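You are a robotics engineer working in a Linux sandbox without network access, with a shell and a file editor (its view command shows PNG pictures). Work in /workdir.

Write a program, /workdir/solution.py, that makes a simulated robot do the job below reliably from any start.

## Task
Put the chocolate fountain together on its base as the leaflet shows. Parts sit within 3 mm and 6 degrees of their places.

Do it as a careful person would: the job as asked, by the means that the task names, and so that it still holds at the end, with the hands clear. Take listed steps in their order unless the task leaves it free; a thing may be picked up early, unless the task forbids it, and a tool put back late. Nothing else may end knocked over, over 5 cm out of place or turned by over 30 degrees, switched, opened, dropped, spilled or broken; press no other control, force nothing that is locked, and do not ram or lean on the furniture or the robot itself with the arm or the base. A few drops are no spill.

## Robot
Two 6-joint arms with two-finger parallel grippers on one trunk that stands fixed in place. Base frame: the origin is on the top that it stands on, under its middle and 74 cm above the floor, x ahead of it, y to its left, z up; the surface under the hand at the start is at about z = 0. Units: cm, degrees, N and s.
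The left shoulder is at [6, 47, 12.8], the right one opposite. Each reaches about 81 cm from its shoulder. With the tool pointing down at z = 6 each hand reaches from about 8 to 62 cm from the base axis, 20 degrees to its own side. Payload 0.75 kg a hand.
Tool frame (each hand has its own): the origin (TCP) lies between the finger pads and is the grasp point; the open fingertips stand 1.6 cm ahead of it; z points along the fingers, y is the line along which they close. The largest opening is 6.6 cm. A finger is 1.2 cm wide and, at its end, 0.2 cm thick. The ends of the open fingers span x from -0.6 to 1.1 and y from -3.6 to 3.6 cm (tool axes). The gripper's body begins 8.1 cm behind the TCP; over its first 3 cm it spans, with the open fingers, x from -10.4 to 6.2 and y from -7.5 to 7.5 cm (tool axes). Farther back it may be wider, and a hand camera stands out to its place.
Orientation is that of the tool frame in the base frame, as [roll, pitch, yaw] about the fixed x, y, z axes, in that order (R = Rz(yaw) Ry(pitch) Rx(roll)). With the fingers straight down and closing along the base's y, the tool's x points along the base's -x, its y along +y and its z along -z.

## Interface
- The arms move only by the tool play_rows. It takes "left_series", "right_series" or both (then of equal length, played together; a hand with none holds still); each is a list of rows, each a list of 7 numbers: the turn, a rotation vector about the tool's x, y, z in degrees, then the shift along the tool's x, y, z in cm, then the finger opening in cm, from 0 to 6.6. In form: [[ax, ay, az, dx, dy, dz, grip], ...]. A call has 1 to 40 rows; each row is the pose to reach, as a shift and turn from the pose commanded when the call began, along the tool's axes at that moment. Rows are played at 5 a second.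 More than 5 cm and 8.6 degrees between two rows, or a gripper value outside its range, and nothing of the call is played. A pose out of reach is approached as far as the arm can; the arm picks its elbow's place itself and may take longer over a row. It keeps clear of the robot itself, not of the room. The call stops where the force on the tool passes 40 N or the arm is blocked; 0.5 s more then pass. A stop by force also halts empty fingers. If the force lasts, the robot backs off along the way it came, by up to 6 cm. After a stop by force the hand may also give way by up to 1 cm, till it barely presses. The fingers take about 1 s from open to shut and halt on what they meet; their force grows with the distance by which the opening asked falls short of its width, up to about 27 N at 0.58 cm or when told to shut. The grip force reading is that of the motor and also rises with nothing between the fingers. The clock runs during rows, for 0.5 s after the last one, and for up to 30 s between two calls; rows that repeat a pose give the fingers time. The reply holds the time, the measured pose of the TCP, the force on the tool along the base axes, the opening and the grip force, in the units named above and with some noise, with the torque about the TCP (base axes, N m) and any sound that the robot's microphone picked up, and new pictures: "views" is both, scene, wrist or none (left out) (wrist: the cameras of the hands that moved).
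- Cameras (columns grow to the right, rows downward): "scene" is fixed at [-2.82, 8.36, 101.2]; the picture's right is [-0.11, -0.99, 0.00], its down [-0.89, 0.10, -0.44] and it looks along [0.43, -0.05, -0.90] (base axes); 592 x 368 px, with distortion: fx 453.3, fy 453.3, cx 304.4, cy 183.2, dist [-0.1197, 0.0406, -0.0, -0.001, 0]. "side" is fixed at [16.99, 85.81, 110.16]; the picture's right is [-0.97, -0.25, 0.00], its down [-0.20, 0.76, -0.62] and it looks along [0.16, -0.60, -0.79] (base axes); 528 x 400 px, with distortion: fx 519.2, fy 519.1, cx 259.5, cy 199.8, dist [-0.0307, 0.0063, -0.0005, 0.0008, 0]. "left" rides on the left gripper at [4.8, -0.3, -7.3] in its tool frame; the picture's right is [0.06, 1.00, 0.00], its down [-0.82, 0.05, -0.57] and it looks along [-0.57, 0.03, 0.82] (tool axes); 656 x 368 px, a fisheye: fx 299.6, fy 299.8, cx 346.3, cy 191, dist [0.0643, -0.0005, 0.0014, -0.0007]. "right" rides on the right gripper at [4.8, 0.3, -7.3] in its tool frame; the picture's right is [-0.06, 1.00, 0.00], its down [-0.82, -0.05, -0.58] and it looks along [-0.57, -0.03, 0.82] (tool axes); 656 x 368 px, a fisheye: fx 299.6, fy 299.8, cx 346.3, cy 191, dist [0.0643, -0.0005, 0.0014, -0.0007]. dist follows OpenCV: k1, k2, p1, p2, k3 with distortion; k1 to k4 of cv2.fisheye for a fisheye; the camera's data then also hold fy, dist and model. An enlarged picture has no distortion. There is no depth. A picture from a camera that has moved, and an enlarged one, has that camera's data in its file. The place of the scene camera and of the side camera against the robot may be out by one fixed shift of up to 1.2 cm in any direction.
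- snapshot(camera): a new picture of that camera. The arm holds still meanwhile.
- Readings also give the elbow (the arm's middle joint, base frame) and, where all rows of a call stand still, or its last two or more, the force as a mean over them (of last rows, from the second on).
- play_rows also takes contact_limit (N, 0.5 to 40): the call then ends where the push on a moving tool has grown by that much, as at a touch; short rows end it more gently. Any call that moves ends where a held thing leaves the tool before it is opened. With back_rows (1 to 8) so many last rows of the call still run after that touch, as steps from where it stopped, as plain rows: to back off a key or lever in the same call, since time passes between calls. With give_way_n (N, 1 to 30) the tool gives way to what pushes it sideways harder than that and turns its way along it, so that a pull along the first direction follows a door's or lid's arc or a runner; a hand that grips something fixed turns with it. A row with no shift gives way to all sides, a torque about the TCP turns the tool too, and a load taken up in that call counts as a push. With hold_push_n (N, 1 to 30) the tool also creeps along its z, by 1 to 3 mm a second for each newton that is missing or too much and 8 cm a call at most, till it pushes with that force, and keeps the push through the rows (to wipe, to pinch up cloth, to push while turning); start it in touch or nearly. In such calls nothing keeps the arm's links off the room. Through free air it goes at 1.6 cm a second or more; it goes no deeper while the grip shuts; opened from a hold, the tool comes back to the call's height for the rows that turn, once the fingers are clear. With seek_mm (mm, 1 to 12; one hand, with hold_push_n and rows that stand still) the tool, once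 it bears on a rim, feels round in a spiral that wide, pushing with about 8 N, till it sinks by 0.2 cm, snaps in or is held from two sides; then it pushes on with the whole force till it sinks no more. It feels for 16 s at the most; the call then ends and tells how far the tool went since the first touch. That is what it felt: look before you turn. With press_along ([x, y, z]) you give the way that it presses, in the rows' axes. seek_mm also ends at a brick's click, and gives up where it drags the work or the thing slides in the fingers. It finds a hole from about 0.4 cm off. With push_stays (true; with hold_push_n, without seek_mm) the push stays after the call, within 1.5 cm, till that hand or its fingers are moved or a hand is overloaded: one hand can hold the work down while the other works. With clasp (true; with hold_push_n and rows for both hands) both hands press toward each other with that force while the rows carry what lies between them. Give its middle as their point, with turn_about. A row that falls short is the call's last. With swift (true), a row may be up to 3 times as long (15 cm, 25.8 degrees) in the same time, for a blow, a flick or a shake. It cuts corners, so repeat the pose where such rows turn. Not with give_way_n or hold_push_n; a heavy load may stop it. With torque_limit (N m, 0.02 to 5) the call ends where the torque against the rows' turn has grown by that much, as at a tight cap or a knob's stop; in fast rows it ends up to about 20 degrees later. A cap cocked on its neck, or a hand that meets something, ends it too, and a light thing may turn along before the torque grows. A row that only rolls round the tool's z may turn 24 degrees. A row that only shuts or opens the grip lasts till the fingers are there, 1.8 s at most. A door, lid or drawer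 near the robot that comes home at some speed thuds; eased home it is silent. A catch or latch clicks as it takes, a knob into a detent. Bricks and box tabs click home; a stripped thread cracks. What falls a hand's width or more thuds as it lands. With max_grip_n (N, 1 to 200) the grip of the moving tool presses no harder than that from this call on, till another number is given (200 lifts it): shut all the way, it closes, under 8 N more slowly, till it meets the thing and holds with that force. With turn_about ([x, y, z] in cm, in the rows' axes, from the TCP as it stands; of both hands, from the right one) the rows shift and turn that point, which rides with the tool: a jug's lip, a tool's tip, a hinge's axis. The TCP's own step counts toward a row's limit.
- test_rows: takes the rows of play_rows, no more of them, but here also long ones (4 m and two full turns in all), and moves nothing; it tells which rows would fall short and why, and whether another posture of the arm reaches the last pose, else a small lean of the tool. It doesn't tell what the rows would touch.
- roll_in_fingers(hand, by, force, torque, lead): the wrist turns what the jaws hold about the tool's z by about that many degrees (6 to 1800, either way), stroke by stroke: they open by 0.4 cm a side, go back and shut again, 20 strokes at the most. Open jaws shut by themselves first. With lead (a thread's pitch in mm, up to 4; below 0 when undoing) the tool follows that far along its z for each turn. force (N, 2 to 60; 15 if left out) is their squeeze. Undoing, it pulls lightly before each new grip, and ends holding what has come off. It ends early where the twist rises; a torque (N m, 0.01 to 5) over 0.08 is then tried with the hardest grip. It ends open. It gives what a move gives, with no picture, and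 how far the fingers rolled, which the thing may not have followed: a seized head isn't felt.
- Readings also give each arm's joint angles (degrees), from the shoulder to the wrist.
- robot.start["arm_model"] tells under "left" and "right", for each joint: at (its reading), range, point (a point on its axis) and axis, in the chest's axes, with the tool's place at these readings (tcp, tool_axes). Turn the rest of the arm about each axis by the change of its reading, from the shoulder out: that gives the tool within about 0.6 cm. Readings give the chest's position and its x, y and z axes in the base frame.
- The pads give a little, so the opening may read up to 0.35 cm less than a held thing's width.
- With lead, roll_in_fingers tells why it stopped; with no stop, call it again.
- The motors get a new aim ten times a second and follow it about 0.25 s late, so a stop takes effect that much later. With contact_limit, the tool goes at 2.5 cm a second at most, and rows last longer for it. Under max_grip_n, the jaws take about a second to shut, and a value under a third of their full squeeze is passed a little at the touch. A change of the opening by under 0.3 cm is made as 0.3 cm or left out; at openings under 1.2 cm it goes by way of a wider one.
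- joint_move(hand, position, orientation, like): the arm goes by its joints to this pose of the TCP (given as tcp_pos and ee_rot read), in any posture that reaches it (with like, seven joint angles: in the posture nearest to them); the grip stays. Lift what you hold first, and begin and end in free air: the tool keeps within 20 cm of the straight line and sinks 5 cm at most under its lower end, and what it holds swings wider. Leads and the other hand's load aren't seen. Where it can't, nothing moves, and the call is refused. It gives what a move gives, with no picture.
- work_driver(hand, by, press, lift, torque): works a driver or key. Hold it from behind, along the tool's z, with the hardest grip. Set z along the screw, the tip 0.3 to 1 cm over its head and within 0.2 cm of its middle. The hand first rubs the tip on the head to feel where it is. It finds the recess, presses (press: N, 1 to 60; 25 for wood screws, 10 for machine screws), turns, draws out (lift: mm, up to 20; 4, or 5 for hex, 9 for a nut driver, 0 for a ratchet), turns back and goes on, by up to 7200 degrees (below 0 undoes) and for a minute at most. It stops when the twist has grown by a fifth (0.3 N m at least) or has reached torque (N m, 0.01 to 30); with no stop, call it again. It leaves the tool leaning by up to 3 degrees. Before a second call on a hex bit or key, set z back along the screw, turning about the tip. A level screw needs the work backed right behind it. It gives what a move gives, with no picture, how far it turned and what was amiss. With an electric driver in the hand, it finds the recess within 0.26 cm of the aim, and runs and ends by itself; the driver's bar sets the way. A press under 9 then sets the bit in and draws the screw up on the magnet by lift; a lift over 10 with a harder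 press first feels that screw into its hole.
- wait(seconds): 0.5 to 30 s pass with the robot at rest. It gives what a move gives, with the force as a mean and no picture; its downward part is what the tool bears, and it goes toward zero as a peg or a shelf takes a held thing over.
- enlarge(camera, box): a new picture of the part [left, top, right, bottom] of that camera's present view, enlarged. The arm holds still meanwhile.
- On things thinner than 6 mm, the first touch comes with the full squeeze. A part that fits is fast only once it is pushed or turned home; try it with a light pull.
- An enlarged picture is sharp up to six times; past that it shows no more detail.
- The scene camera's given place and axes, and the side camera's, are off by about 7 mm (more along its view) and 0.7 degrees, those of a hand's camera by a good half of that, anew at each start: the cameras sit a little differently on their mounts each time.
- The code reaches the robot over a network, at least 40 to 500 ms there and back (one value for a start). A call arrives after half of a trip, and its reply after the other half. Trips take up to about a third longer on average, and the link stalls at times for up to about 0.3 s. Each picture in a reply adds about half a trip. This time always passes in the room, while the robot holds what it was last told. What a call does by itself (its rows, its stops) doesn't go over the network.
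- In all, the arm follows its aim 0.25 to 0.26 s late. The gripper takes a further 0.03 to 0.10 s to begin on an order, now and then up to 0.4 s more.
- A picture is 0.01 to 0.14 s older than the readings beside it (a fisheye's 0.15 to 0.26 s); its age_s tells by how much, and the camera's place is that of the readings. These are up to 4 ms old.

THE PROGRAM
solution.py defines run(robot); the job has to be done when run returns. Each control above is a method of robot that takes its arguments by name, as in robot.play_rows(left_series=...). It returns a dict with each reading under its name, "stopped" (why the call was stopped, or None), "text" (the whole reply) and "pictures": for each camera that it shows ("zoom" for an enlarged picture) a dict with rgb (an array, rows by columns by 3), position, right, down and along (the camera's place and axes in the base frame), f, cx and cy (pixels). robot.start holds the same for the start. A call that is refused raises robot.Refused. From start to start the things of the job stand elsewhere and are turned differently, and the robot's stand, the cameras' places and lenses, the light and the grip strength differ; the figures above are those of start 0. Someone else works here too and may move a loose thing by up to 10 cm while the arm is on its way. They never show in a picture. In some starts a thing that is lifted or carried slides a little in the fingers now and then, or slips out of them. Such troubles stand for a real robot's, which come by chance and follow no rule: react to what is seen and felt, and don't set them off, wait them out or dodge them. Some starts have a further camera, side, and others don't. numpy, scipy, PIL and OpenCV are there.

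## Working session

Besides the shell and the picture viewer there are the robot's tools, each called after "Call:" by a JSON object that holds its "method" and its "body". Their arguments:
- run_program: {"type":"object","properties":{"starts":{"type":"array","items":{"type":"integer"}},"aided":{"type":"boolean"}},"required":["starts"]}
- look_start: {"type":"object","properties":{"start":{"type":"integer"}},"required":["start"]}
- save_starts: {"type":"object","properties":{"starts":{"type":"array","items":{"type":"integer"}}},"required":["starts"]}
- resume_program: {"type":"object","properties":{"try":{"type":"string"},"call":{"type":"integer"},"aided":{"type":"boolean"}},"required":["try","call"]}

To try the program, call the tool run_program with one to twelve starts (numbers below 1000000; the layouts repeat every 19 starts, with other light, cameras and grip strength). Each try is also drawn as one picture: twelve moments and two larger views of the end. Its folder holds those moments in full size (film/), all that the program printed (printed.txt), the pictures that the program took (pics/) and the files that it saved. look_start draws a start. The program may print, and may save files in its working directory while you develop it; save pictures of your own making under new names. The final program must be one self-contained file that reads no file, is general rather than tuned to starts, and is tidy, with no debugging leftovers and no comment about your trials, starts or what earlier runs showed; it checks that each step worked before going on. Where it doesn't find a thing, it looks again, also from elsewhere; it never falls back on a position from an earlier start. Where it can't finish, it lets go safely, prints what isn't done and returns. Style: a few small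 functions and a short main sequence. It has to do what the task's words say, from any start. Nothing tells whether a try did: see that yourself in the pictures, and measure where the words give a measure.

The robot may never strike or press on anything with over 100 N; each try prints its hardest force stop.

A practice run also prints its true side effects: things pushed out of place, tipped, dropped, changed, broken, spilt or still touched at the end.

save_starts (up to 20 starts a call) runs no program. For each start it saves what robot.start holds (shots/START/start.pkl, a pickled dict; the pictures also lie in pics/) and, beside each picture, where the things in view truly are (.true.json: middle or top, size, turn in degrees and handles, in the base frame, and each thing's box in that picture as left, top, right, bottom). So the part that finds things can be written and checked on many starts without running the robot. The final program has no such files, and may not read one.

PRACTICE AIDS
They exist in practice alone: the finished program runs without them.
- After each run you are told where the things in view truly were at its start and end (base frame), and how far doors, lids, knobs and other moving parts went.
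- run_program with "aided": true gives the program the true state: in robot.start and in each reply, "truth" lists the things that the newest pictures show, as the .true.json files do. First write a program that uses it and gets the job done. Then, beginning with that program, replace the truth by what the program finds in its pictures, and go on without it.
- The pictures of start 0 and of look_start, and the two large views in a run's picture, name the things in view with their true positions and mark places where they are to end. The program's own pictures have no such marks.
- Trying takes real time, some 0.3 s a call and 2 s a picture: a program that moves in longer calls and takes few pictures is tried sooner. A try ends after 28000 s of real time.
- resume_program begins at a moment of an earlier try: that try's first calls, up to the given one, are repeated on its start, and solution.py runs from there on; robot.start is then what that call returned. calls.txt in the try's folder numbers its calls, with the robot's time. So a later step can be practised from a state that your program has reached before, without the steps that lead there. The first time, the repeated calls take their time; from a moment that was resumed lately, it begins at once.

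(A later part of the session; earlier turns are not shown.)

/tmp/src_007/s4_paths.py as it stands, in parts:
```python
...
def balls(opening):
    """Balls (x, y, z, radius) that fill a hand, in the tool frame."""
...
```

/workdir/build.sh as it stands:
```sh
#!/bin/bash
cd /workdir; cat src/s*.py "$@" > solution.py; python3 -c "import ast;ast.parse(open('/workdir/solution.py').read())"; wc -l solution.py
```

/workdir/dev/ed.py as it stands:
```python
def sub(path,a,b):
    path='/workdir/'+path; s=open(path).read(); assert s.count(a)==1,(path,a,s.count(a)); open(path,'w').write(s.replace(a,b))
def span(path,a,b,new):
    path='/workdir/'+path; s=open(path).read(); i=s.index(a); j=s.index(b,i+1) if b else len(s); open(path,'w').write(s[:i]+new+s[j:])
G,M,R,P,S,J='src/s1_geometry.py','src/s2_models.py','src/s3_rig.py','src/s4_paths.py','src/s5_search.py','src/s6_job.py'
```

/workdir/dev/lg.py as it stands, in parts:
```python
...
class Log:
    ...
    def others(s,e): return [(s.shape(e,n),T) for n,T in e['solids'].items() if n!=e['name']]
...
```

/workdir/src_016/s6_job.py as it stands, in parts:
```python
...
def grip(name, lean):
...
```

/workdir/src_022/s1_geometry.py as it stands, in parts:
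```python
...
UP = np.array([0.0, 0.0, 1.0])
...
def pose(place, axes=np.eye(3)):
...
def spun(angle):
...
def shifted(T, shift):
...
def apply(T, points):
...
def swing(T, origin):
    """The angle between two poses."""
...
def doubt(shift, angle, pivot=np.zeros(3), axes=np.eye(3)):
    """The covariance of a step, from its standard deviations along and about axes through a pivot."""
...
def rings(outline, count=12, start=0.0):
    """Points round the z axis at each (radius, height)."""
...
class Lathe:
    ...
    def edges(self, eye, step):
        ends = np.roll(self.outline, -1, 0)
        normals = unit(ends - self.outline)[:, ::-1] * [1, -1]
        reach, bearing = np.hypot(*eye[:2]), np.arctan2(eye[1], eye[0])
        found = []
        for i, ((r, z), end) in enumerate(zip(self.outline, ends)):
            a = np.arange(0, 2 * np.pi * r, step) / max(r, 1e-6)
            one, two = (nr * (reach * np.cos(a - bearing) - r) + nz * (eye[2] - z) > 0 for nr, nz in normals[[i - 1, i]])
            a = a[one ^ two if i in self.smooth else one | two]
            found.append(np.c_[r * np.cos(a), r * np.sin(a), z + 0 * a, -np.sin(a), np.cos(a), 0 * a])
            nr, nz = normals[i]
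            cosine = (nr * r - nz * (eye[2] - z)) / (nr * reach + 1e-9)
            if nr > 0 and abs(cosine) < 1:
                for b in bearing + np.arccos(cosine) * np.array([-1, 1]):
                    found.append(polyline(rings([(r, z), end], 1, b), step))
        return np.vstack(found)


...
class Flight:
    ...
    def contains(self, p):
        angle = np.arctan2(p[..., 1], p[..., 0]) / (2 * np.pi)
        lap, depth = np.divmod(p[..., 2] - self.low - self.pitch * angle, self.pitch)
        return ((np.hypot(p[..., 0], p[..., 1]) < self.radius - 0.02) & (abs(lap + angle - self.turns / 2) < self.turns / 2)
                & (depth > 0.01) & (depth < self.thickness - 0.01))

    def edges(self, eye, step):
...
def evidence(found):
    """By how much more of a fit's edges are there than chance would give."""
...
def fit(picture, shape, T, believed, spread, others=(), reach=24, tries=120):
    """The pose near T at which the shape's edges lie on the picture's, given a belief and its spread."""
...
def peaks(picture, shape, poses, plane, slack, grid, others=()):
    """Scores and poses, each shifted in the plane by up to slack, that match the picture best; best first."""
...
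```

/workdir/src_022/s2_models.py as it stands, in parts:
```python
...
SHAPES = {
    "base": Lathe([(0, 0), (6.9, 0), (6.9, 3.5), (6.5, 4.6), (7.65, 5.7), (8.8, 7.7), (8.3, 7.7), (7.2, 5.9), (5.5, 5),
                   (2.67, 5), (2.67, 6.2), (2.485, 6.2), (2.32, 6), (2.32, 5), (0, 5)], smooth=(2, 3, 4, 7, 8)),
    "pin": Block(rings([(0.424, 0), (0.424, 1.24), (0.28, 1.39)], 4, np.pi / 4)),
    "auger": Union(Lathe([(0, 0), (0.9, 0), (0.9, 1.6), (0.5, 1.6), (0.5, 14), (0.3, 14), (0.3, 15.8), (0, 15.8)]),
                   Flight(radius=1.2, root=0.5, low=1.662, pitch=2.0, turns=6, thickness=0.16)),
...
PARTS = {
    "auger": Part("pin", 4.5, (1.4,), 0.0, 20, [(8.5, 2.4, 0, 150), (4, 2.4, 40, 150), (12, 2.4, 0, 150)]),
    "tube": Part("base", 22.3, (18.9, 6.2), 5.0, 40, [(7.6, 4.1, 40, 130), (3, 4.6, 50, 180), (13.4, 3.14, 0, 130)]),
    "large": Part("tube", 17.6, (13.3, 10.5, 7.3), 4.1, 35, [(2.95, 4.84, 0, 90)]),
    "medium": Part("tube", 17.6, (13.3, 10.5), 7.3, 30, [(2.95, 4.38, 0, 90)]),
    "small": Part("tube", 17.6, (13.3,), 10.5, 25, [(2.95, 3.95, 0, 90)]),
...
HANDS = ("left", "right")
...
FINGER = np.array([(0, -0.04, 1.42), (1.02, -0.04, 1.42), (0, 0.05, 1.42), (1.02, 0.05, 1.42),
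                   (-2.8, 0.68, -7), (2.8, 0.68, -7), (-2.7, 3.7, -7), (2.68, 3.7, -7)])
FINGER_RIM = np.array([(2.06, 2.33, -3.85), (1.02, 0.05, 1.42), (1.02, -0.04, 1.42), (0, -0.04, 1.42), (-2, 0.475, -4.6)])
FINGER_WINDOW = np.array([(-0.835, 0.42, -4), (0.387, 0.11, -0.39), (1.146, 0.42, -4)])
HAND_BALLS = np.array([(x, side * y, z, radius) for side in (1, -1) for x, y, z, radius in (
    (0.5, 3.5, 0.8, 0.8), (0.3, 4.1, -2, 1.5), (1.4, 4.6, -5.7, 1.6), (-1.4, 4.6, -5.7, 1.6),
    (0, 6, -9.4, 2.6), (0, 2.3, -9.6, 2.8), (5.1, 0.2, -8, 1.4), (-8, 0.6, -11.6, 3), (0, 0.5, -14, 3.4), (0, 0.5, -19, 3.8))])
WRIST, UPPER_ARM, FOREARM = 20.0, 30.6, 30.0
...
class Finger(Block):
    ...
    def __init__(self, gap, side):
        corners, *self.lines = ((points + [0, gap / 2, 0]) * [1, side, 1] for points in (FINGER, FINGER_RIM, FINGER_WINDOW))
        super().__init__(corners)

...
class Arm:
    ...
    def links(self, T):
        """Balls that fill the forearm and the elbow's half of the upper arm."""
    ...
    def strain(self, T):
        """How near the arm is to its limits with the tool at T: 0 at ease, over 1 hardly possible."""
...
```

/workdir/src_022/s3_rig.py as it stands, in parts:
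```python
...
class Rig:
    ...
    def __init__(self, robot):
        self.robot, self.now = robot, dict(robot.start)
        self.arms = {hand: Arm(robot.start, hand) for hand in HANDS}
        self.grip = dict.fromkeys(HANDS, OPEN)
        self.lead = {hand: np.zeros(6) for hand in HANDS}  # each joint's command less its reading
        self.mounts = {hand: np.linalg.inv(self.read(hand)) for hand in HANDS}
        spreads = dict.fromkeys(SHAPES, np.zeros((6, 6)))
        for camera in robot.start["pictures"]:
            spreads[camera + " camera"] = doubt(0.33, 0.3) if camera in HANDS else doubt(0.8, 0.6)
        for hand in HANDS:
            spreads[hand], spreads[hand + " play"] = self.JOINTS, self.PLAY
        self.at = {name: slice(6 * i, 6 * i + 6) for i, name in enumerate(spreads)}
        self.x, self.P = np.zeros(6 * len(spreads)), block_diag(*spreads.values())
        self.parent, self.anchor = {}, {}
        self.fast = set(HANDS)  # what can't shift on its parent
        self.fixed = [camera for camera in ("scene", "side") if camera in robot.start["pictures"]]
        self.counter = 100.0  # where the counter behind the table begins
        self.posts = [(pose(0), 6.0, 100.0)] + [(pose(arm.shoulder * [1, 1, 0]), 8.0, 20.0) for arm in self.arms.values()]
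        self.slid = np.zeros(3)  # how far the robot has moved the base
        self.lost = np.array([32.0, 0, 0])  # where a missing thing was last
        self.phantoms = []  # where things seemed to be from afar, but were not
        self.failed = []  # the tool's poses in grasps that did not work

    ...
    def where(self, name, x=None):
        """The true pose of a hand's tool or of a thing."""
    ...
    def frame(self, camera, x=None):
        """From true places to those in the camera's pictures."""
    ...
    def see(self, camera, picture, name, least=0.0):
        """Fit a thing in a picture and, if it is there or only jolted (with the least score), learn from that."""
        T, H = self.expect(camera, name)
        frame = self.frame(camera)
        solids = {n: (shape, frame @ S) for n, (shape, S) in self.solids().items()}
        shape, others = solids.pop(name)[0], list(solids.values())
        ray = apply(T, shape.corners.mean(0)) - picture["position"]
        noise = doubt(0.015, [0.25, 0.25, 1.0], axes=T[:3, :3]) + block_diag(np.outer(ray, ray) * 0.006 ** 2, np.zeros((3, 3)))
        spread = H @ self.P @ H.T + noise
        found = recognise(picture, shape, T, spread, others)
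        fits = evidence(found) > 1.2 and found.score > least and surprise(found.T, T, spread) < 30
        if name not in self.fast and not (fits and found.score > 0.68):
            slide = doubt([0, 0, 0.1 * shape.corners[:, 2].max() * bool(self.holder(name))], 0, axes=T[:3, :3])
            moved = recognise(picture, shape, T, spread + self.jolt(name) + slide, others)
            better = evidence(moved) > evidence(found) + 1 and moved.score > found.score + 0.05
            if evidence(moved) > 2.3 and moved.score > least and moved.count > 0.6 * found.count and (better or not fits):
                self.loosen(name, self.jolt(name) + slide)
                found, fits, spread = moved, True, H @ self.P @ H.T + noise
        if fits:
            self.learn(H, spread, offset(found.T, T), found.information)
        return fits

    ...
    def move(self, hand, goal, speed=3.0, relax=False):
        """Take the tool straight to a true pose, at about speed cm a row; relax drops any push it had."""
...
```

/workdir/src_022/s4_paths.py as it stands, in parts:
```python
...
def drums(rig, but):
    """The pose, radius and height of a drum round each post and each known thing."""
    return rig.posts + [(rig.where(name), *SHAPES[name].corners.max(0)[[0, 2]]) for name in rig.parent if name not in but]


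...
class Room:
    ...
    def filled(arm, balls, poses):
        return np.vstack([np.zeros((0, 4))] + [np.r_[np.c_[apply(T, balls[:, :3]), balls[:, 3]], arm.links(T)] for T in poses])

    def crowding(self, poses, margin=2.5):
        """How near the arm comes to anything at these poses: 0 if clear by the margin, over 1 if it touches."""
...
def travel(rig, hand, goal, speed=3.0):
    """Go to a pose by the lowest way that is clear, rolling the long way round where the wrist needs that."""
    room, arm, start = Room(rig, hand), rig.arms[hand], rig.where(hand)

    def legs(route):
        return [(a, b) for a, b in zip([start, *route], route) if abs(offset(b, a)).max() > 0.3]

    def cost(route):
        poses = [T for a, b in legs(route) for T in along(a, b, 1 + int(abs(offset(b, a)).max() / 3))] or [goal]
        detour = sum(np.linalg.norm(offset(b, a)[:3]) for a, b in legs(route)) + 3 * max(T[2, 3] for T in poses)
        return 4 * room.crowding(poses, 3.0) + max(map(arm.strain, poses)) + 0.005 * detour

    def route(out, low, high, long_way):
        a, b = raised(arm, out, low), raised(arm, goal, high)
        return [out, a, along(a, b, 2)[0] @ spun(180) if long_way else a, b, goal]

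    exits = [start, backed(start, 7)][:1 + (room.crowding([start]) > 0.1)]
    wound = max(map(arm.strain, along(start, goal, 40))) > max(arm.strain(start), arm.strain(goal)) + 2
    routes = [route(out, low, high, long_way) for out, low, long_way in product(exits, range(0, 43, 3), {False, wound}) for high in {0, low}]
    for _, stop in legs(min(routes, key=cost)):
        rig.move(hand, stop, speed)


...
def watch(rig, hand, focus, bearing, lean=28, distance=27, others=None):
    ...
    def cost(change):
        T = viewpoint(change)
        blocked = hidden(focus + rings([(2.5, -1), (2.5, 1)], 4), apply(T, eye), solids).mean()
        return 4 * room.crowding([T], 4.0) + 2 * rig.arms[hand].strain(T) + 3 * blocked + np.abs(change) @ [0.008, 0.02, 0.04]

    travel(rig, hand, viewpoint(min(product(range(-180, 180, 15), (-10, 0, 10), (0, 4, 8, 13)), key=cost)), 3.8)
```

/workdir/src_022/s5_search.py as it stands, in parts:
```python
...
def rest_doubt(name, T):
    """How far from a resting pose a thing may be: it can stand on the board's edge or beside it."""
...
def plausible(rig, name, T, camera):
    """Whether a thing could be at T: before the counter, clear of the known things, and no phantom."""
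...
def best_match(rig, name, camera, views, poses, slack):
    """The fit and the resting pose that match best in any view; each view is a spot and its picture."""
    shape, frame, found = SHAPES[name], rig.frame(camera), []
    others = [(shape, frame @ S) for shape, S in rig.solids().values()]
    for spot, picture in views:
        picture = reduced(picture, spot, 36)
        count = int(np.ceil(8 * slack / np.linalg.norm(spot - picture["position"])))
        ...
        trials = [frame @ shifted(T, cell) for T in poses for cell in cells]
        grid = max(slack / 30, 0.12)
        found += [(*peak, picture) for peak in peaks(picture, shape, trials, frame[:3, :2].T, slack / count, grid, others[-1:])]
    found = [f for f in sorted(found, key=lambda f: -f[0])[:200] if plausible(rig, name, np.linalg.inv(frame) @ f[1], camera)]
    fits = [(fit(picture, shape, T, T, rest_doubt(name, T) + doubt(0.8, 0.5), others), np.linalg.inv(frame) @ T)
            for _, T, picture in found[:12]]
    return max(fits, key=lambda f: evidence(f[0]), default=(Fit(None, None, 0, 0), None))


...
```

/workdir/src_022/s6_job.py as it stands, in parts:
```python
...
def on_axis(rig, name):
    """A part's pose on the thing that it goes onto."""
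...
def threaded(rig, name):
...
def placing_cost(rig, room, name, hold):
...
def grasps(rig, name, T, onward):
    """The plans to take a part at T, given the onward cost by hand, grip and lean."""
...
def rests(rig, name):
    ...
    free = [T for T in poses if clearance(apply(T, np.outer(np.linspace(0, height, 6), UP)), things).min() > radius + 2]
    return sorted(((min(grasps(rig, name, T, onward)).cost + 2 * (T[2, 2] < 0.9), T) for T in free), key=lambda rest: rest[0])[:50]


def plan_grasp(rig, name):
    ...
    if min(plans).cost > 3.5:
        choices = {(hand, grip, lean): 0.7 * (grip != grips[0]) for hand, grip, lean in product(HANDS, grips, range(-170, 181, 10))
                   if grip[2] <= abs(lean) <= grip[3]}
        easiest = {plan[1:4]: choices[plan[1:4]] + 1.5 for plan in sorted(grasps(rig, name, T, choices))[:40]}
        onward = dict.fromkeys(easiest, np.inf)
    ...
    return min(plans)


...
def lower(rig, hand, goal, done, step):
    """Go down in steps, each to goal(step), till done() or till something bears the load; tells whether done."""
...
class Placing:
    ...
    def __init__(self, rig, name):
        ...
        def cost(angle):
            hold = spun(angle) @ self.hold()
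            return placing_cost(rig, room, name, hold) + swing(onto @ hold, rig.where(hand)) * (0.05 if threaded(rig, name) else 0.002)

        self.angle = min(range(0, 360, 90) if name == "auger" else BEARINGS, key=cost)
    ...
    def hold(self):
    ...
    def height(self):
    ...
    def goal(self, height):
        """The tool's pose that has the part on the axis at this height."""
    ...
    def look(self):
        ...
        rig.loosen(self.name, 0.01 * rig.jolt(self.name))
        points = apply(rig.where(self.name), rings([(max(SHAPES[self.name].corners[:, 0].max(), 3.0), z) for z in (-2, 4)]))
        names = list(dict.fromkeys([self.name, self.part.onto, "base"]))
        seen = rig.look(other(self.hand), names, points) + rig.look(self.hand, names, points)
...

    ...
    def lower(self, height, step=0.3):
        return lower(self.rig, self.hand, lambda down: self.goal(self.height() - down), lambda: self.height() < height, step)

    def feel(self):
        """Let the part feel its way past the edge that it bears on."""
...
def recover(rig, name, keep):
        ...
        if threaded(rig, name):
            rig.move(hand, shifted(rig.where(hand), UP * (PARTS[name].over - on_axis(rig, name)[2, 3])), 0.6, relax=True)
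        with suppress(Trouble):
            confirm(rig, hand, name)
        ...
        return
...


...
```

```bash
cd /workdir/dev && cat > /tmp/e2.py <<'E'
from ed import *
sub(G,'''            one, two = (nr * (reach * np.cos(a - bearing) - r) + nz * (eye[2] - z) > 0 for nr, nz in normals[[i - 1, i]])
''','''            outward = reach * np.cos(a - bearing) - r
            one, two = (nr * outward + nz * (eye[2] - z) > 0 for nr, nz in normals[[i - 1, i]])
''')
sub(G,'''        return ((np.hypot(p[..., 0], p[..., 1]) < self.radius - 0.02) & (abs(lap + angle - self.turns / 2) < self.turns / 2)
                & (depth > 0.01) & (depth < self.thickness - 0.01))
''','''        return ((np.hypot(p[..., 0], p[..., 1]) < self.radius - 0.02) & (lap + angle > 0) & (lap + angle < self.turns)
                & (depth > 0.01) & (depth < self.thickness - 0.01))
''')
sub(M,'''(1.02, -0.04, 1.42), (0, -0.04, 1.42), (-2, 0.475, -4.6)])''','''(1.02, -0.04, 1.42), (0, -0.04, 1.42),
                       (-2, 0.475, -4.6)])''')
sub(M,'''(-1.4, 4.6, -5.7, 1.6),
    (0, 6, -9.4, 2.6), (0, 2.3, -9.6, 2.8), (5.1, 0.2, -8, 1.4), (-8, 0.6, -11.6, 3), (0, 0.5, -14, 3.4), (0, 0.5, -19, 3.8))])''','''(-1.4, 4.6, -5.7, 1.6), (0, 6, -9.4, 2.6),
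    (0, 2.3, -9.6, 2.8), (5.1, 0.2, -8, 1.4), (-8, 0.6, -11.6, 3), (0, 0.5, -14, 3.4), (0, 0.5, -19, 3.8))])''')
sub(M,'''        corners, *self.lines = ((points + [0, gap / 2, 0]) * [1, side, 1] for points in (FINGER, FINGER_RIM, FINGER_WINDOW))''','''        corners, *self.lines = ((p + [0, gap / 2, 0]) * [1, side, 1] for p in (FINGER, FINGER_RIM, FINGER_WINDOW))''')
sub(R,'''        self.posts = [(pose(0), 6.0, 100.0)] + [(pose(arm.shoulder * [1, 1, 0]), 8.0, 20.0) for arm in self.arms.values()]
''','''        self.posts = [(pose(arm.shoulder * [1, 1, 0]), 8.0, 20.0) for arm in self.arms.values()]
        self.posts.append((pose(0), 6.0, 100.0))  # the trunk
''')
sub(R,'''        noise = doubt(0.015, [0.25, 0.25, 1.0], axes=T[:3, :3]) + block_diag(np.outer(ray, ray) * 0.006 ** 2, np.zeros((3, 3)))
''','''        noise = doubt(0.015, [0.25, 0.25, 1.0], axes=T[:3, :3])
        noise[:3, :3] += np.outer(ray, ray) * 0.006 ** 2
''')
sub(R,'''            if evidence(moved) > 2.3 and moved.score > least and moved.count > 0.6 * found.count and (better or not fits):
''','''            clear = evidence(moved) > 2.3 and moved.score > least and moved.count > 0.6 * found.count
            if clear and (better or not fits):
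''')
sub(P,'''    return rig.posts + [(rig.where(name), *SHAPES[name].corners.max(0)[[0, 2]]) for name in rig.parent if name not in but]
''','''    things = [name for name in rig.parent if name not in but]
    return rig.posts + [(rig.where(name), *SHAPES[name].corners.max(0)[[0, 2]]) for name in things]
''')
sub(P,'''        return np.vstack([np.zeros((0, 4))] + [np.r_[np.c_[apply(T, balls[:, :3]), balls[:, 3]], arm.links(T)] for T in poses])
''','''        placed = [np.r_[np.c_[apply(T, balls[:, :3]), balls[:, 3]], arm.links(T)] for T in poses]
        return np.vstack([np.zeros((0, 4)), *placed])
''')
sub(P,'''    routes = [route(out, low, high, long_way) for out, low, long_way in product(exits, range(0, 43, 3), {False, wound}) for high in {0, low}]
''','''    routes = [route(out, low, high, long_way)
              for out, low, long_way in product(exits, range(0, 43, 3), {False, wound}) for high in {0, low}]
''')
sub(P,'''        return 4 * room.crowding([T], 4.0) + 2 * rig.arms[hand].strain(T) + 3 * blocked + np.abs(change) @ [0.008, 0.02, 0.04]
''','''        compromise = np.abs(change) @ [0.008, 0.02, 0.04]
        return 4 * room.crowding([T], 4.0) + 2 * room.arm.strain(T) + 3 * blocked + compromise
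''')
sub(S,'''        grid = max(slack / 30, 0.12)
        found += [(*peak, picture) for peak in peaks(picture, shape, trials, frame[:3, :2].T, slack / count, grid, others[-1:])]
    found = [f for f in sorted(found, key=lambda f: -f[0])[:200] if plausible(rig, name, np.linalg.inv(frame) @ f[1], camera)]
    fits = [(fit(picture, shape, T, T, rest_doubt(name, T) + doubt(0.8, 0.5), others), np.linalg.inv(frame) @ T)
''','''        best = peaks(picture, shape, trials, frame[:3, :2].T, slack / count, max(slack / 30, 0.12), others[-1:])
        found += [(score, T, picture) for score, T in best]
    back = np.linalg.inv(frame)
    found = [f for f in sorted(found, key=lambda f: -f[0])[:200] if plausible(rig, name, back @ f[1], camera)]
    fits = [(fit(picture, shape, T, T, rest_doubt(name, T) + doubt(0.8, 0.5), others), back @ T)
''')
sub(J,'''    return sorted(((min(grasps(rig, name, T, onward)).cost + 2 * (T[2, 2] < 0.9), T) for T in free), key=lambda rest: rest[0])[:50]
''','''    costs = [min(grasps(rig, name, T, onward)).cost + 2 * (T[2, 2] < 0.9) for T in free]
    return sorted(zip(costs, free), key=lambda rest: rest[0])[:50]
''')
sub(J,'''        choices = {(hand, grip, lean): 0.7 * (grip != grips[0]) for hand, grip, lean in product(HANDS, grips, range(-170, 181, 10))
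                   if grip[2] <= abs(lean) <= grip[3]}
''','''        choices = {(hand, grip, lean): 0.7 * (grip != grips[0]) for hand, grip in product(HANDS, grips)
                   for lean in range(-170, 181, 10) if grip[2] <= abs(lean) <= grip[3]}
''')
sub(J,'''            hold = spun(angle) @ self.hold()
            return placing_cost(rig, room, name, hold) + swing(onto @ hold, rig.where(hand)) * (0.05 if threaded(rig, name) else 0.002)
''','''            hold, per_degree = spun(angle) @ self.hold(), 0.05 if threaded(rig, name) else 0.002
            return placing_cost(rig, room, name, hold) + per_degree * swing(onto @ hold, rig.where(hand))
''')
sub(J,'''        points = apply(rig.where(self.name), rings([(max(SHAPES[self.name].corners[:, 0].max(), 3.0), z) for z in (-2, 4)]))
''','''        radius = max(SHAPES[self.name].corners[:, 0].max(), 3.0)
        points = apply(rig.where(self.name), rings([(radius, -2), (radius, 4)]))
''')
sub(J,'''        return lower(self.rig, self.hand, lambda down: self.goal(self.height() - down), lambda: self.height() < height, step)
''','''        return lower(self.rig, self.hand, lambda down: self.goal(self.height() - down),
                     lambda: self.height() < height, step)
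''')
sub(J,'''            rig.move(hand, shifted(rig.where(hand), UP * (PARTS[name].over - on_axis(rig, name)[2, 3])), 0.6, relax=True)
''','''            rise = PARTS[name].over - on_axis(rig, name)[2, 3]
            rig.move(hand, shifted(rig.where(hand), UP * rise), speed=0.6, relax=True)
''')
E
PYTHONPATH=. python3 /tmp/e2.py && cd .. && grep -c '.\{121,\}' src/*.py; ./build.sh dev/debug.py; rm -rf runs/016_* runs/017_*
```

```text
src/s1_geometry.py:0
src/s2_models.py:0
src/s3_rig.py:0
src/s4_paths.py:0
src/s5_search.py:0
src/s6_job.py:0
1582 solution.py
```

Call:
{"method": "run_program", "body": {"starts": [57,58,59,60,61,62,63], "aided": true}}

```text
start 57: the program ran to its end; ended at 763 s after 546 calls; force stops 0; side effects: none; picture: runs/023_start57/film.png
truly, at the start (base frame, cm): chocolate fountain base middle [37.4, 8.8, 4.9], turned -88.0 degrees; fountain auger middle [41.7, 24.0, 8.9], turned -88.0 degrees; fountain tube middle [50.8, -4.0, 8.5], turned 89.0 degrees; large fountain tier middle [24.7, 28.8, 2.6], turned 11.0 degrees; medium fountain tier middle [30.6, -25.4, 2.6], turned -175.0 degrees; small fountain tier middle [49.5, -24.7, 2.6], turned 162.0 degrees; auger guide middle [46.7, 29.8, 1.9], turned -135.0 degrees; fountain crown middle [22.2, -3.2, 2.3], turned 143.0 degrees; blue parts board middle [36.4, 8.8, 1.2], turned -88.0 degrees; fountain leaflet middle [67.4, 20.9, 28.6], turned -97.0 degrees; waffle iron lid middle [72.0, -9.9, 24.2], turned to -0.0 degrees (shut 0.0, open 100.0); waffle iron middle [72.0, -11.6, 18.9], turned 180.0 degrees; waffle iron cord middle [68.0, -27.0, 16.9]; waffle iron plug middle [69.0, -32.3, 24.3], turned 180.0 degrees
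truly, at the end (base frame, cm): chocolate fountain base middle [37.4, 8.8, 4.9], turned -88.0 degrees; fountain auger middle [37.4, 8.8, 13.9], turned -177.0 degrees; fountain tube middle [37.4, 8.9, 13.5], turned 118.0 degrees; large fountain tier middle [37.4, 8.9, 11.7], turned 9.0 degrees; medium fountain tier middle [37.4, 8.9, 14.9], turned 169.0 degrees; small fountain tier middle [37.4, 8.9, 18.1], turned -139.0 degrees; auger guide middle [37.4, 8.9, 21.3], turned -149.0 degrees; fountain crown middle [37.4, 8.8, 21.4], turned -154.0 degrees
truly, parts that move: waffle iron lid turns from 0 (shut) to 100 (open) degrees: -0 at the start, -0 to -0 on the way, -0 at the end; top baking drawer slides from 0 (shut) to 392 (open) mm: 0 at the start, 0 to 0 on the way, 0 at the end; waffle iron dial turns from 0 (shut) to 90 (open) degrees: 0 at the start, 0 to 0 on the way, 0 at the end; second baking drawer slides from 0 (shut) to 392 (open) mm: 0 at the start, 0 to 0 on the way, 0 at the end
546 The fountain is assembled.
546 calls 546 pics 245 cpu 204 clock 763.4

start 58: the program ran to its end; ended at 867 s after 528 calls; force stops 0; side effects: none; picture: runs/023_start58/film.png
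truly, at the start (base frame, cm): chocolate fountain base middle [31.1, 10.5, 4.9], turned 91.0 degrees; fountain auger middle [42.6, 23.9, 8.9], turned -90.0 degrees; fountain tube middle [45.8, 3.7, 8.5], turned -176.0 degrees; large fountain tier middle [40.5, 38.8, 2.6], turned 25.0 degrees; medium fountain tier middle [29.4, -25.4, 2.6], turned 79.0 degrees; small fountain tier middle [43.5, -17.1, 2.6], turned 90.0 degrees; auger guide middle [34.6, 26.5, 1.9], turned 21.0 degrees; fountain crown middle [26.9, -6.9, 2.8], turned -105.0 degrees; blue parts board middle [36.5, 8.9, 1.2], turned -90.0 degrees; fountain leaflet middle [67.3, 20.2, 28.6], turned -86.0 degrees; waffle iron lid middle [72.0, -9.9, 24.2], turned to -0.0 degrees (shut 0.0, open 100.0); waffle iron cord middle [68.0, -27.0, 16.9]; waffle iron middle [72.0, -11.6, 18.9], turned 180.0 degrees; waffle iron plug middle [69.0, -32.3, 24.3], turned 180.0 degrees
truly, at the end (base frame, cm): chocolate fountain base middle [31.1, 10.4, 4.9], turned 91.0 degrees; fountain auger middle [31.1, 10.5, 13.9], turned -89.0 degrees; fountain tube middle [31.2, 10.4, 13.5], turned -146.0 degrees; large fountain tier middle [31.2, 10.5, 11.7], turned 11.0 degrees; medium fountain tier middle [31.2, 10.5, 14.9], turned 80.0 degrees; small fountain tier middle [31.1, 10.5, 18.1], turned 150.0 degrees; auger guide middle [31.2, 10.5, 21.3], turned 21.0 degrees; fountain crown middle [31.2, 10.4, 21.4], turned -105.0 degrees
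truly, parts that move: waffle iron lid turns from 0 (shut) to 100 (open) degrees: -0 at the start, -0 to -0 on the way, -0 at the end; waffle iron dial turns from 0 (shut) to 90 (open) degrees: 0 at the start, 0 to 0 on the way, 0 at the end; top baking drawer slides from 0 (shut) to 392 (open) mm: 0 at the start, 0 to 0 on the way, 0 at the end
528 The fountain is assembled.
528 calls 528 pics 225 cpu 186 clock 867.2

start 59: the program ran to its end; ended at 773 s after 579 calls; force stops 0; side effects: none; picture: runs/023_start59/film.png
truly, at the start (base frame, cm): chocolate fountain base middle [34.5, 9.9, 4.9], turned -88.0 degrees; fountain auger middle [39.0, 25.0, 8.9], turned -88.0 degrees; fountain tube middle [41.6, -5.7, 8.5], turned 105.0 degrees; large fountain tier middle [40.5, 37.0, 2.6], turned -15.0 degrees; medium fountain tier middle [28.8, -18.3, 2.6], turned -88.0 degrees; small fountain tier middle [46.2, -23.1, 2.6], turned -22.0 degrees; auger guide middle [33.2, 23.4, 1.9], turned -120.0 degrees; fountain crown middle [22.8, 25.9, 2.8], turned 27.0 degrees; blue parts board middle [33.5, 9.9, 1.2], turned -88.0 degrees; fountain leaflet middle [67.2, 19.4, 28.6], turned -84.0 degrees; waffle iron lid middle [72.0, -9.8, 24.2], turned to -0.0 degrees (shut 0.0, open 100.0)
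truly, at the end (base frame, cm): chocolate fountain base middle [34.5, 9.9, 4.9], turned -88.0 degrees; fountain auger middle [34.4, 9.8, 13.9], turned -88.0 degrees; fountain tube middle [34.5, 9.8, 13.5], turned 105.0 degrees; large fountain tier middle [34.5, 9.8, 11.7], turned -31.0 degrees; medium fountain tier middle [34.5, 9.8, 14.9], turned -89.0 degrees; small fountain tier middle [34.5, 9.8, 18.1], turned 52.0 degrees; auger guide middle [34.5, 9.8, 21.3], turned -106.0 degrees; fountain crown middle [34.5, 9.8, 21.4], turned 27.0 degrees
truly, parts that move: waffle iron lid turns from 0 (shut) to 100 (open) degrees: -0 at the start, -0 to -0 on the way, -0 at the end; top baking drawer slides from 0 (shut) to 392 (open) mm: 0 at the start, 0 to 0 on the way, 0 at the end; waffle iron dial turns from 0 (shut) to 90 (open) degrees: 0 at the start, 0 to 0 on the way, 0 at the end
505 Trouble with the crown: it is not where it was seen.
579 The fountain is assembled.
579 calls 579 pics 274 cpu 213 clock 772.6

start 60: the program ran to its end; ended at 738 s after 545 calls; force stops 0; side effects: none; picture: runs/023_start60/film.png
truly, at the start (base frame, cm): chocolate fountain base middle [37.4, 6.4, 4.9], turned -91.0 degrees; fountain auger middle [42.5, 21.4, 8.9], turned -91.0 degrees; fountain tube middle [50.6, 21.5, 8.4], turned 172.0 degrees; large fountain tier middle [30.0, 43.1, 2.6], turned -110.0 degrees; medium fountain tier middle [29.5, -30.0, 2.6], turned 65.0 degrees; small fountain tier middle [43.1, -31.2, 2.6], turned 69.0 degrees; auger guide middle [32.4, 23.9, 1.9], turned -177.0 degrees; fountain crown middle [30.7, -8.5, 2.8], turned -91.0 degrees; blue parts board middle [36.4, 6.4, 1.2], turned -91.0 degrees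; fountain leaflet middle [65.8, 22.3, 28.6], turned -83.0 degrees; waffle iron lid middle [72.0, -9.9, 24.2], turned to -0.0 degrees (shut 0.0, open 100.0); waffle iron middle [72.0, -11.6, 18.9], turned 180.0 degrees; waffle iron cord middle [68.0, -27.0, 16.9]; waffle iron plug middle [69.0, -32.3, 24.3], turned 180.0 degrees
truly, at the end (base frame, cm): chocolate fountain base middle [37.4, 6.4, 4.9], turned -91.0 degrees; fountain auger middle [37.3, 6.4, 13.9], turned -91.0 degrees; fountain tube middle [37.4, 6.4, 13.5], turned 157.0 degrees; large fountain tier middle [37.4, 6.4, 11.7], turned -126.0 degrees; medium fountain tier middle [37.4, 6.4, 14.9], turned 124.0 degrees; small fountain tier middle [37.4, 6.3, 18.1], turned 144.0 degrees; auger guide middle [37.4, 6.4, 21.3], turned -160.0 degrees; fountain crown middle [37.4, 6.3, 21.4], turned -93.0 degrees
truly, parts that move: waffle iron lid turns from 0 (shut) to 100 (open) degrees: -0 at the start, -0 to -0 on the way, -0 at the end; top baking drawer slides from 0 (shut) to 392 (open) mm: 0 at the start, 0 to 0 on the way, 0 at the end; waffle iron dial turns from 0 (shut) to 90 (open) degrees: 0 at the start, 0 to 0 on the way, 0 at the end
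468 Trouble with the crown: it is not where it was seen.
545 The fountain is assembled.
545 calls 545 pics 249 cpu 187 clock 738.1

start 61: the program ran to its end; ended at 837 s after 560 calls; force stops 0; side effects: none; picture: runs/023_start61/film.png
truly, at the start (base frame, cm): chocolate fountain base middle [36.6, 4.5, 4.9], turned -93.0 degrees; fountain auger middle [42.4, 19.3, 8.9], turned -93.0 degrees; fountain tube middle [41.6, -16.0, 8.5], turned 156.0 degrees; large fountain tier middle [22.5, 25.6, 2.4], turned -16.0 degrees; medium fountain tier middle [28.7, -23.1, 2.6], turned -93.0 degrees; small fountain tier middle [41.4, -28.9, 2.6], turned 143.0 degrees; auger guide middle [36.4, 22.3, 1.9], turned -177.0 degrees; fountain crown middle [26.0, -10.5, 2.8], turned 108.0 degrees; blue parts board middle [35.6, 4.6, 1.2], turned -93.0 degrees; fountain leaflet middle [66.8, 16.4, 28.6], turned -98.0 degrees; waffle iron cord middle [68.0, -32.0, 16.9]; waffle iron lid middle [72.0, -14.8, 24.2], turned to -0.0 degrees (shut 0.0, open 100.0); waffle iron middle [72.0, -16.5, 18.9], turned 180.0 degrees; waffle iron plug middle [69.0, -37.3, 24.3], turned 180.0 degrees
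truly, at the end (base frame, cm): chocolate fountain base middle [36.6, 4.5, 4.9], turned -93.0 degrees; fountain auger middle [36.6, 4.6, 13.9], turned 176.0 degrees; fountain tube middle [36.7, 4.5, 13.5], turned 170.0 degrees; large fountain tier middle [36.7, 4.5, 11.7], turned -3.0 degrees; medium fountain tier middle [36.6, 4.6, 14.9], turned -126.0 degrees; small fountain tier middle [36.7, 4.5, 18.1], turned -145.0 degrees; auger guide middle [36.7, 4.6, 21.3], turned -159.0 degrees; fountain crown middle [36.6, 4.5, 21.4], turned 138.0 degrees
truly, parts that move: waffle iron lid turns from 0 (shut) to 100 (open) degrees: -0 at the start, -0 to -0 on the way, -0 at the end; waffle iron dial turns from 0 (shut) to 90 (open) degrees: 0 at the start, 0 to 0 on the way, 0 at the end; top baking drawer slides from 0 (shut) to 392 (open) mm: 0 at the start, 0 to 0 on the way, 0 at the end
304 Trouble with the medium: it is not where it was seen.
560 The fountain is assembled.
560 calls 560 pics 268 cpu 209 clock 836.6

start 62: the program ran to its end; ended at 809 s after 538 calls; force stops 0; side effects: none; picture: runs/023_start62/film.png
truly, at the start (base frame, cm): chocolate fountain base middle [37.5, 9.0, 4.9], turned -90.0 degrees; fountain auger middle [42.5, 24.0, 8.9], turned -90.0 degrees; fountain tube middle [41.3, -9.3, 8.5], turned 39.0 degrees; large fountain tier middle [23.2, 27.2, 2.5], turned 97.0 degrees; medium fountain tier middle [29.5, -21.5, 2.6], turned -47.0 degrees; small fountain tier middle [47.2, -20.6, 2.6], turned 97.0 degrees; auger guide middle [51.0, 26.1, 1.1], turned -66.0 degrees; fountain crown middle [29.1, -9.7, 2.8], turned -175.0 degrees; blue parts board middle [36.5, 9.0, 1.2], turned -90.0 degrees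; fountain leaflet middle [64.5, 22.0, 28.6], turned -95.0 degrees; waffle iron lid middle [72.0, -9.9, 24.2], turned to -0.0 degrees (shut 0.0, open 100.0); waffle iron middle [72.0, -11.6, 18.9], turned 180.0 degrees; waffle iron cord middle [68.0, -27.0, 16.9]; waffle iron plug middle [69.0, -32.3, 24.3], turned 180.0 degrees
truly, at the end (base frame, cm): chocolate fountain base middle [37.5, 9.0, 4.9], turned -90.0 degrees; fountain auger middle [37.5, 9.0, 13.9], turned -90.0 degrees; fountain tube middle [37.5, 9.0, 13.5], turned 51.0 degrees; large fountain tier middle [37.5, 9.0, 11.7], turned 99.0 degrees; medium fountain tier middle [37.5, 9.1, 14.9], turned 0.0 degrees; small fountain tier middle [37.6, 9.0, 18.1], turned 170.0 degrees; auger guide middle [37.5, 9.0, 21.3], turned -64.0 degrees; fountain crown middle [37.5, 9.0, 21.4], turned -175.0 degrees
truly, parts that move: waffle iron lid turns from 0 (shut) to 100 (open) degrees: -0 at the start, -0 to -0 on the way, -0 at the end; top baking drawer slides from 0 (shut) to 392 (open) mm: 0 at the start, 0 to 0 on the way, 0 at the end; second baking drawer slides from 0 (shut) to 392 (open) mm: 0 at the start, 0 to 0 on the way, 0 at the end; waffle iron dial turns from 0 (shut) to 90 (open) degrees: 0 at the start, 0 to 0 on the way, 0 at the end
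538 The fountain is assembled.
538 calls 538 pics 232 cpu 192 clock 808.7

start 63: the program ran to its end; ended at 739 s after 516 calls; force stops 0; side effects: none; picture: runs/023_start63/film.png
truly, at the start (base frame, cm): chocolate fountain base middle [34.6, 6.1, 4.9], turned -17.0 degrees; fountain auger middle [37.5, 24.0, 8.9], turned -90.0 degrees; fountain tube middle [35.5, -10.9, 8.5], turned 69.0 degrees; large fountain tier middle [26.3, 39.8, 2.6], turned -147.0 degrees; medium fountain tier middle [23.6, -17.9, 2.6], turned 17.0 degrees; small fountain tier middle [40.1, -23.5, 2.6], turned 45.0 degrees; auger guide middle [41.9, 29.8, 1.9], turned -143.0 degrees; fountain crown middle [17.1, -1.5, 2.3], turned 144.0 degrees; blue parts board middle [31.5, 9.0, 1.2], turned -90.0 degrees; fountain leaflet middle [61.0, 19.3, 28.6], turned -86.0 degrees; waffle iron lid middle [67.0, -9.9, 24.2], turned to -0.0 degrees (shut 0.0, open 100.0); waffle iron middle [67.0, -11.6, 18.9], turned 180.0 degrees; waffle iron cord middle [63.0, -27.0, 16.9]; waffle iron plug middle [64.0, -32.3, 24.3], turned 180.0 degrees
truly, at the end (base frame, cm): chocolate fountain base middle [34.6, 6.1, 4.9], turned -17.0 degrees; fountain auger middle [34.6, 6.1, 13.9], turned -108.0 degrees; fountain tube middle [34.6, 6.1, 13.5], turned 83.0 degrees; large fountain tier middle [34.6, 6.1, 11.7], turned 165.0 degrees; medium fountain tier middle [34.6, 6.1, 14.9], turned 12.0 degrees; small fountain tier middle [34.5, 6.1, 18.1], turned 105.0 degrees; auger guide middle [34.6, 6.1, 21.3], turned -162.0 degrees; fountain crown middle [34.6, 6.0, 21.4], turned -153.0 degrees
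truly, parts that move: waffle iron lid turns from 0 (shut) to 100 (open) degrees: -0 at the start, -0 to -0 on the way, -0 at the end; top baking drawer slides from 0 (shut) to 392 (open) mm: 0 at the start, 0 to 0 on the way, 0 at the end; waffle iron dial turns from 0 (shut) to 90 (open) degrees: 0 at the start, 0 to 0 on the way, 0 at the end
516 The fountain is assembled.
516 calls 516 pics 227 cpu 192 clock 738.8
```

```bash
cd /workdir && cp -r src src_023 && ./build.sh && md5sum solution.py && grep -c "truth\|pickle\|_LOG" solution.py; tail -12 solution.py
```

```text
1524 solution.py
f171cdfc9e3de54d7b94292d32b67d25  solution.py
0
    for hand in HANDS:
        with suppress(Trouble):
            park(rig, hand)


def run(robot):
    rig = Rig(robot)
    for hand in HANDS:
        rig.see(hand, dict(robot.start["pictures"][hand]), hand, least=0.7)
    assemble(rig)
    tidy_up(rig)
    print("Not put on: " + ", ".join(unmounted(rig)) if unmounted(rig) else "The fountain is assembled.")
```

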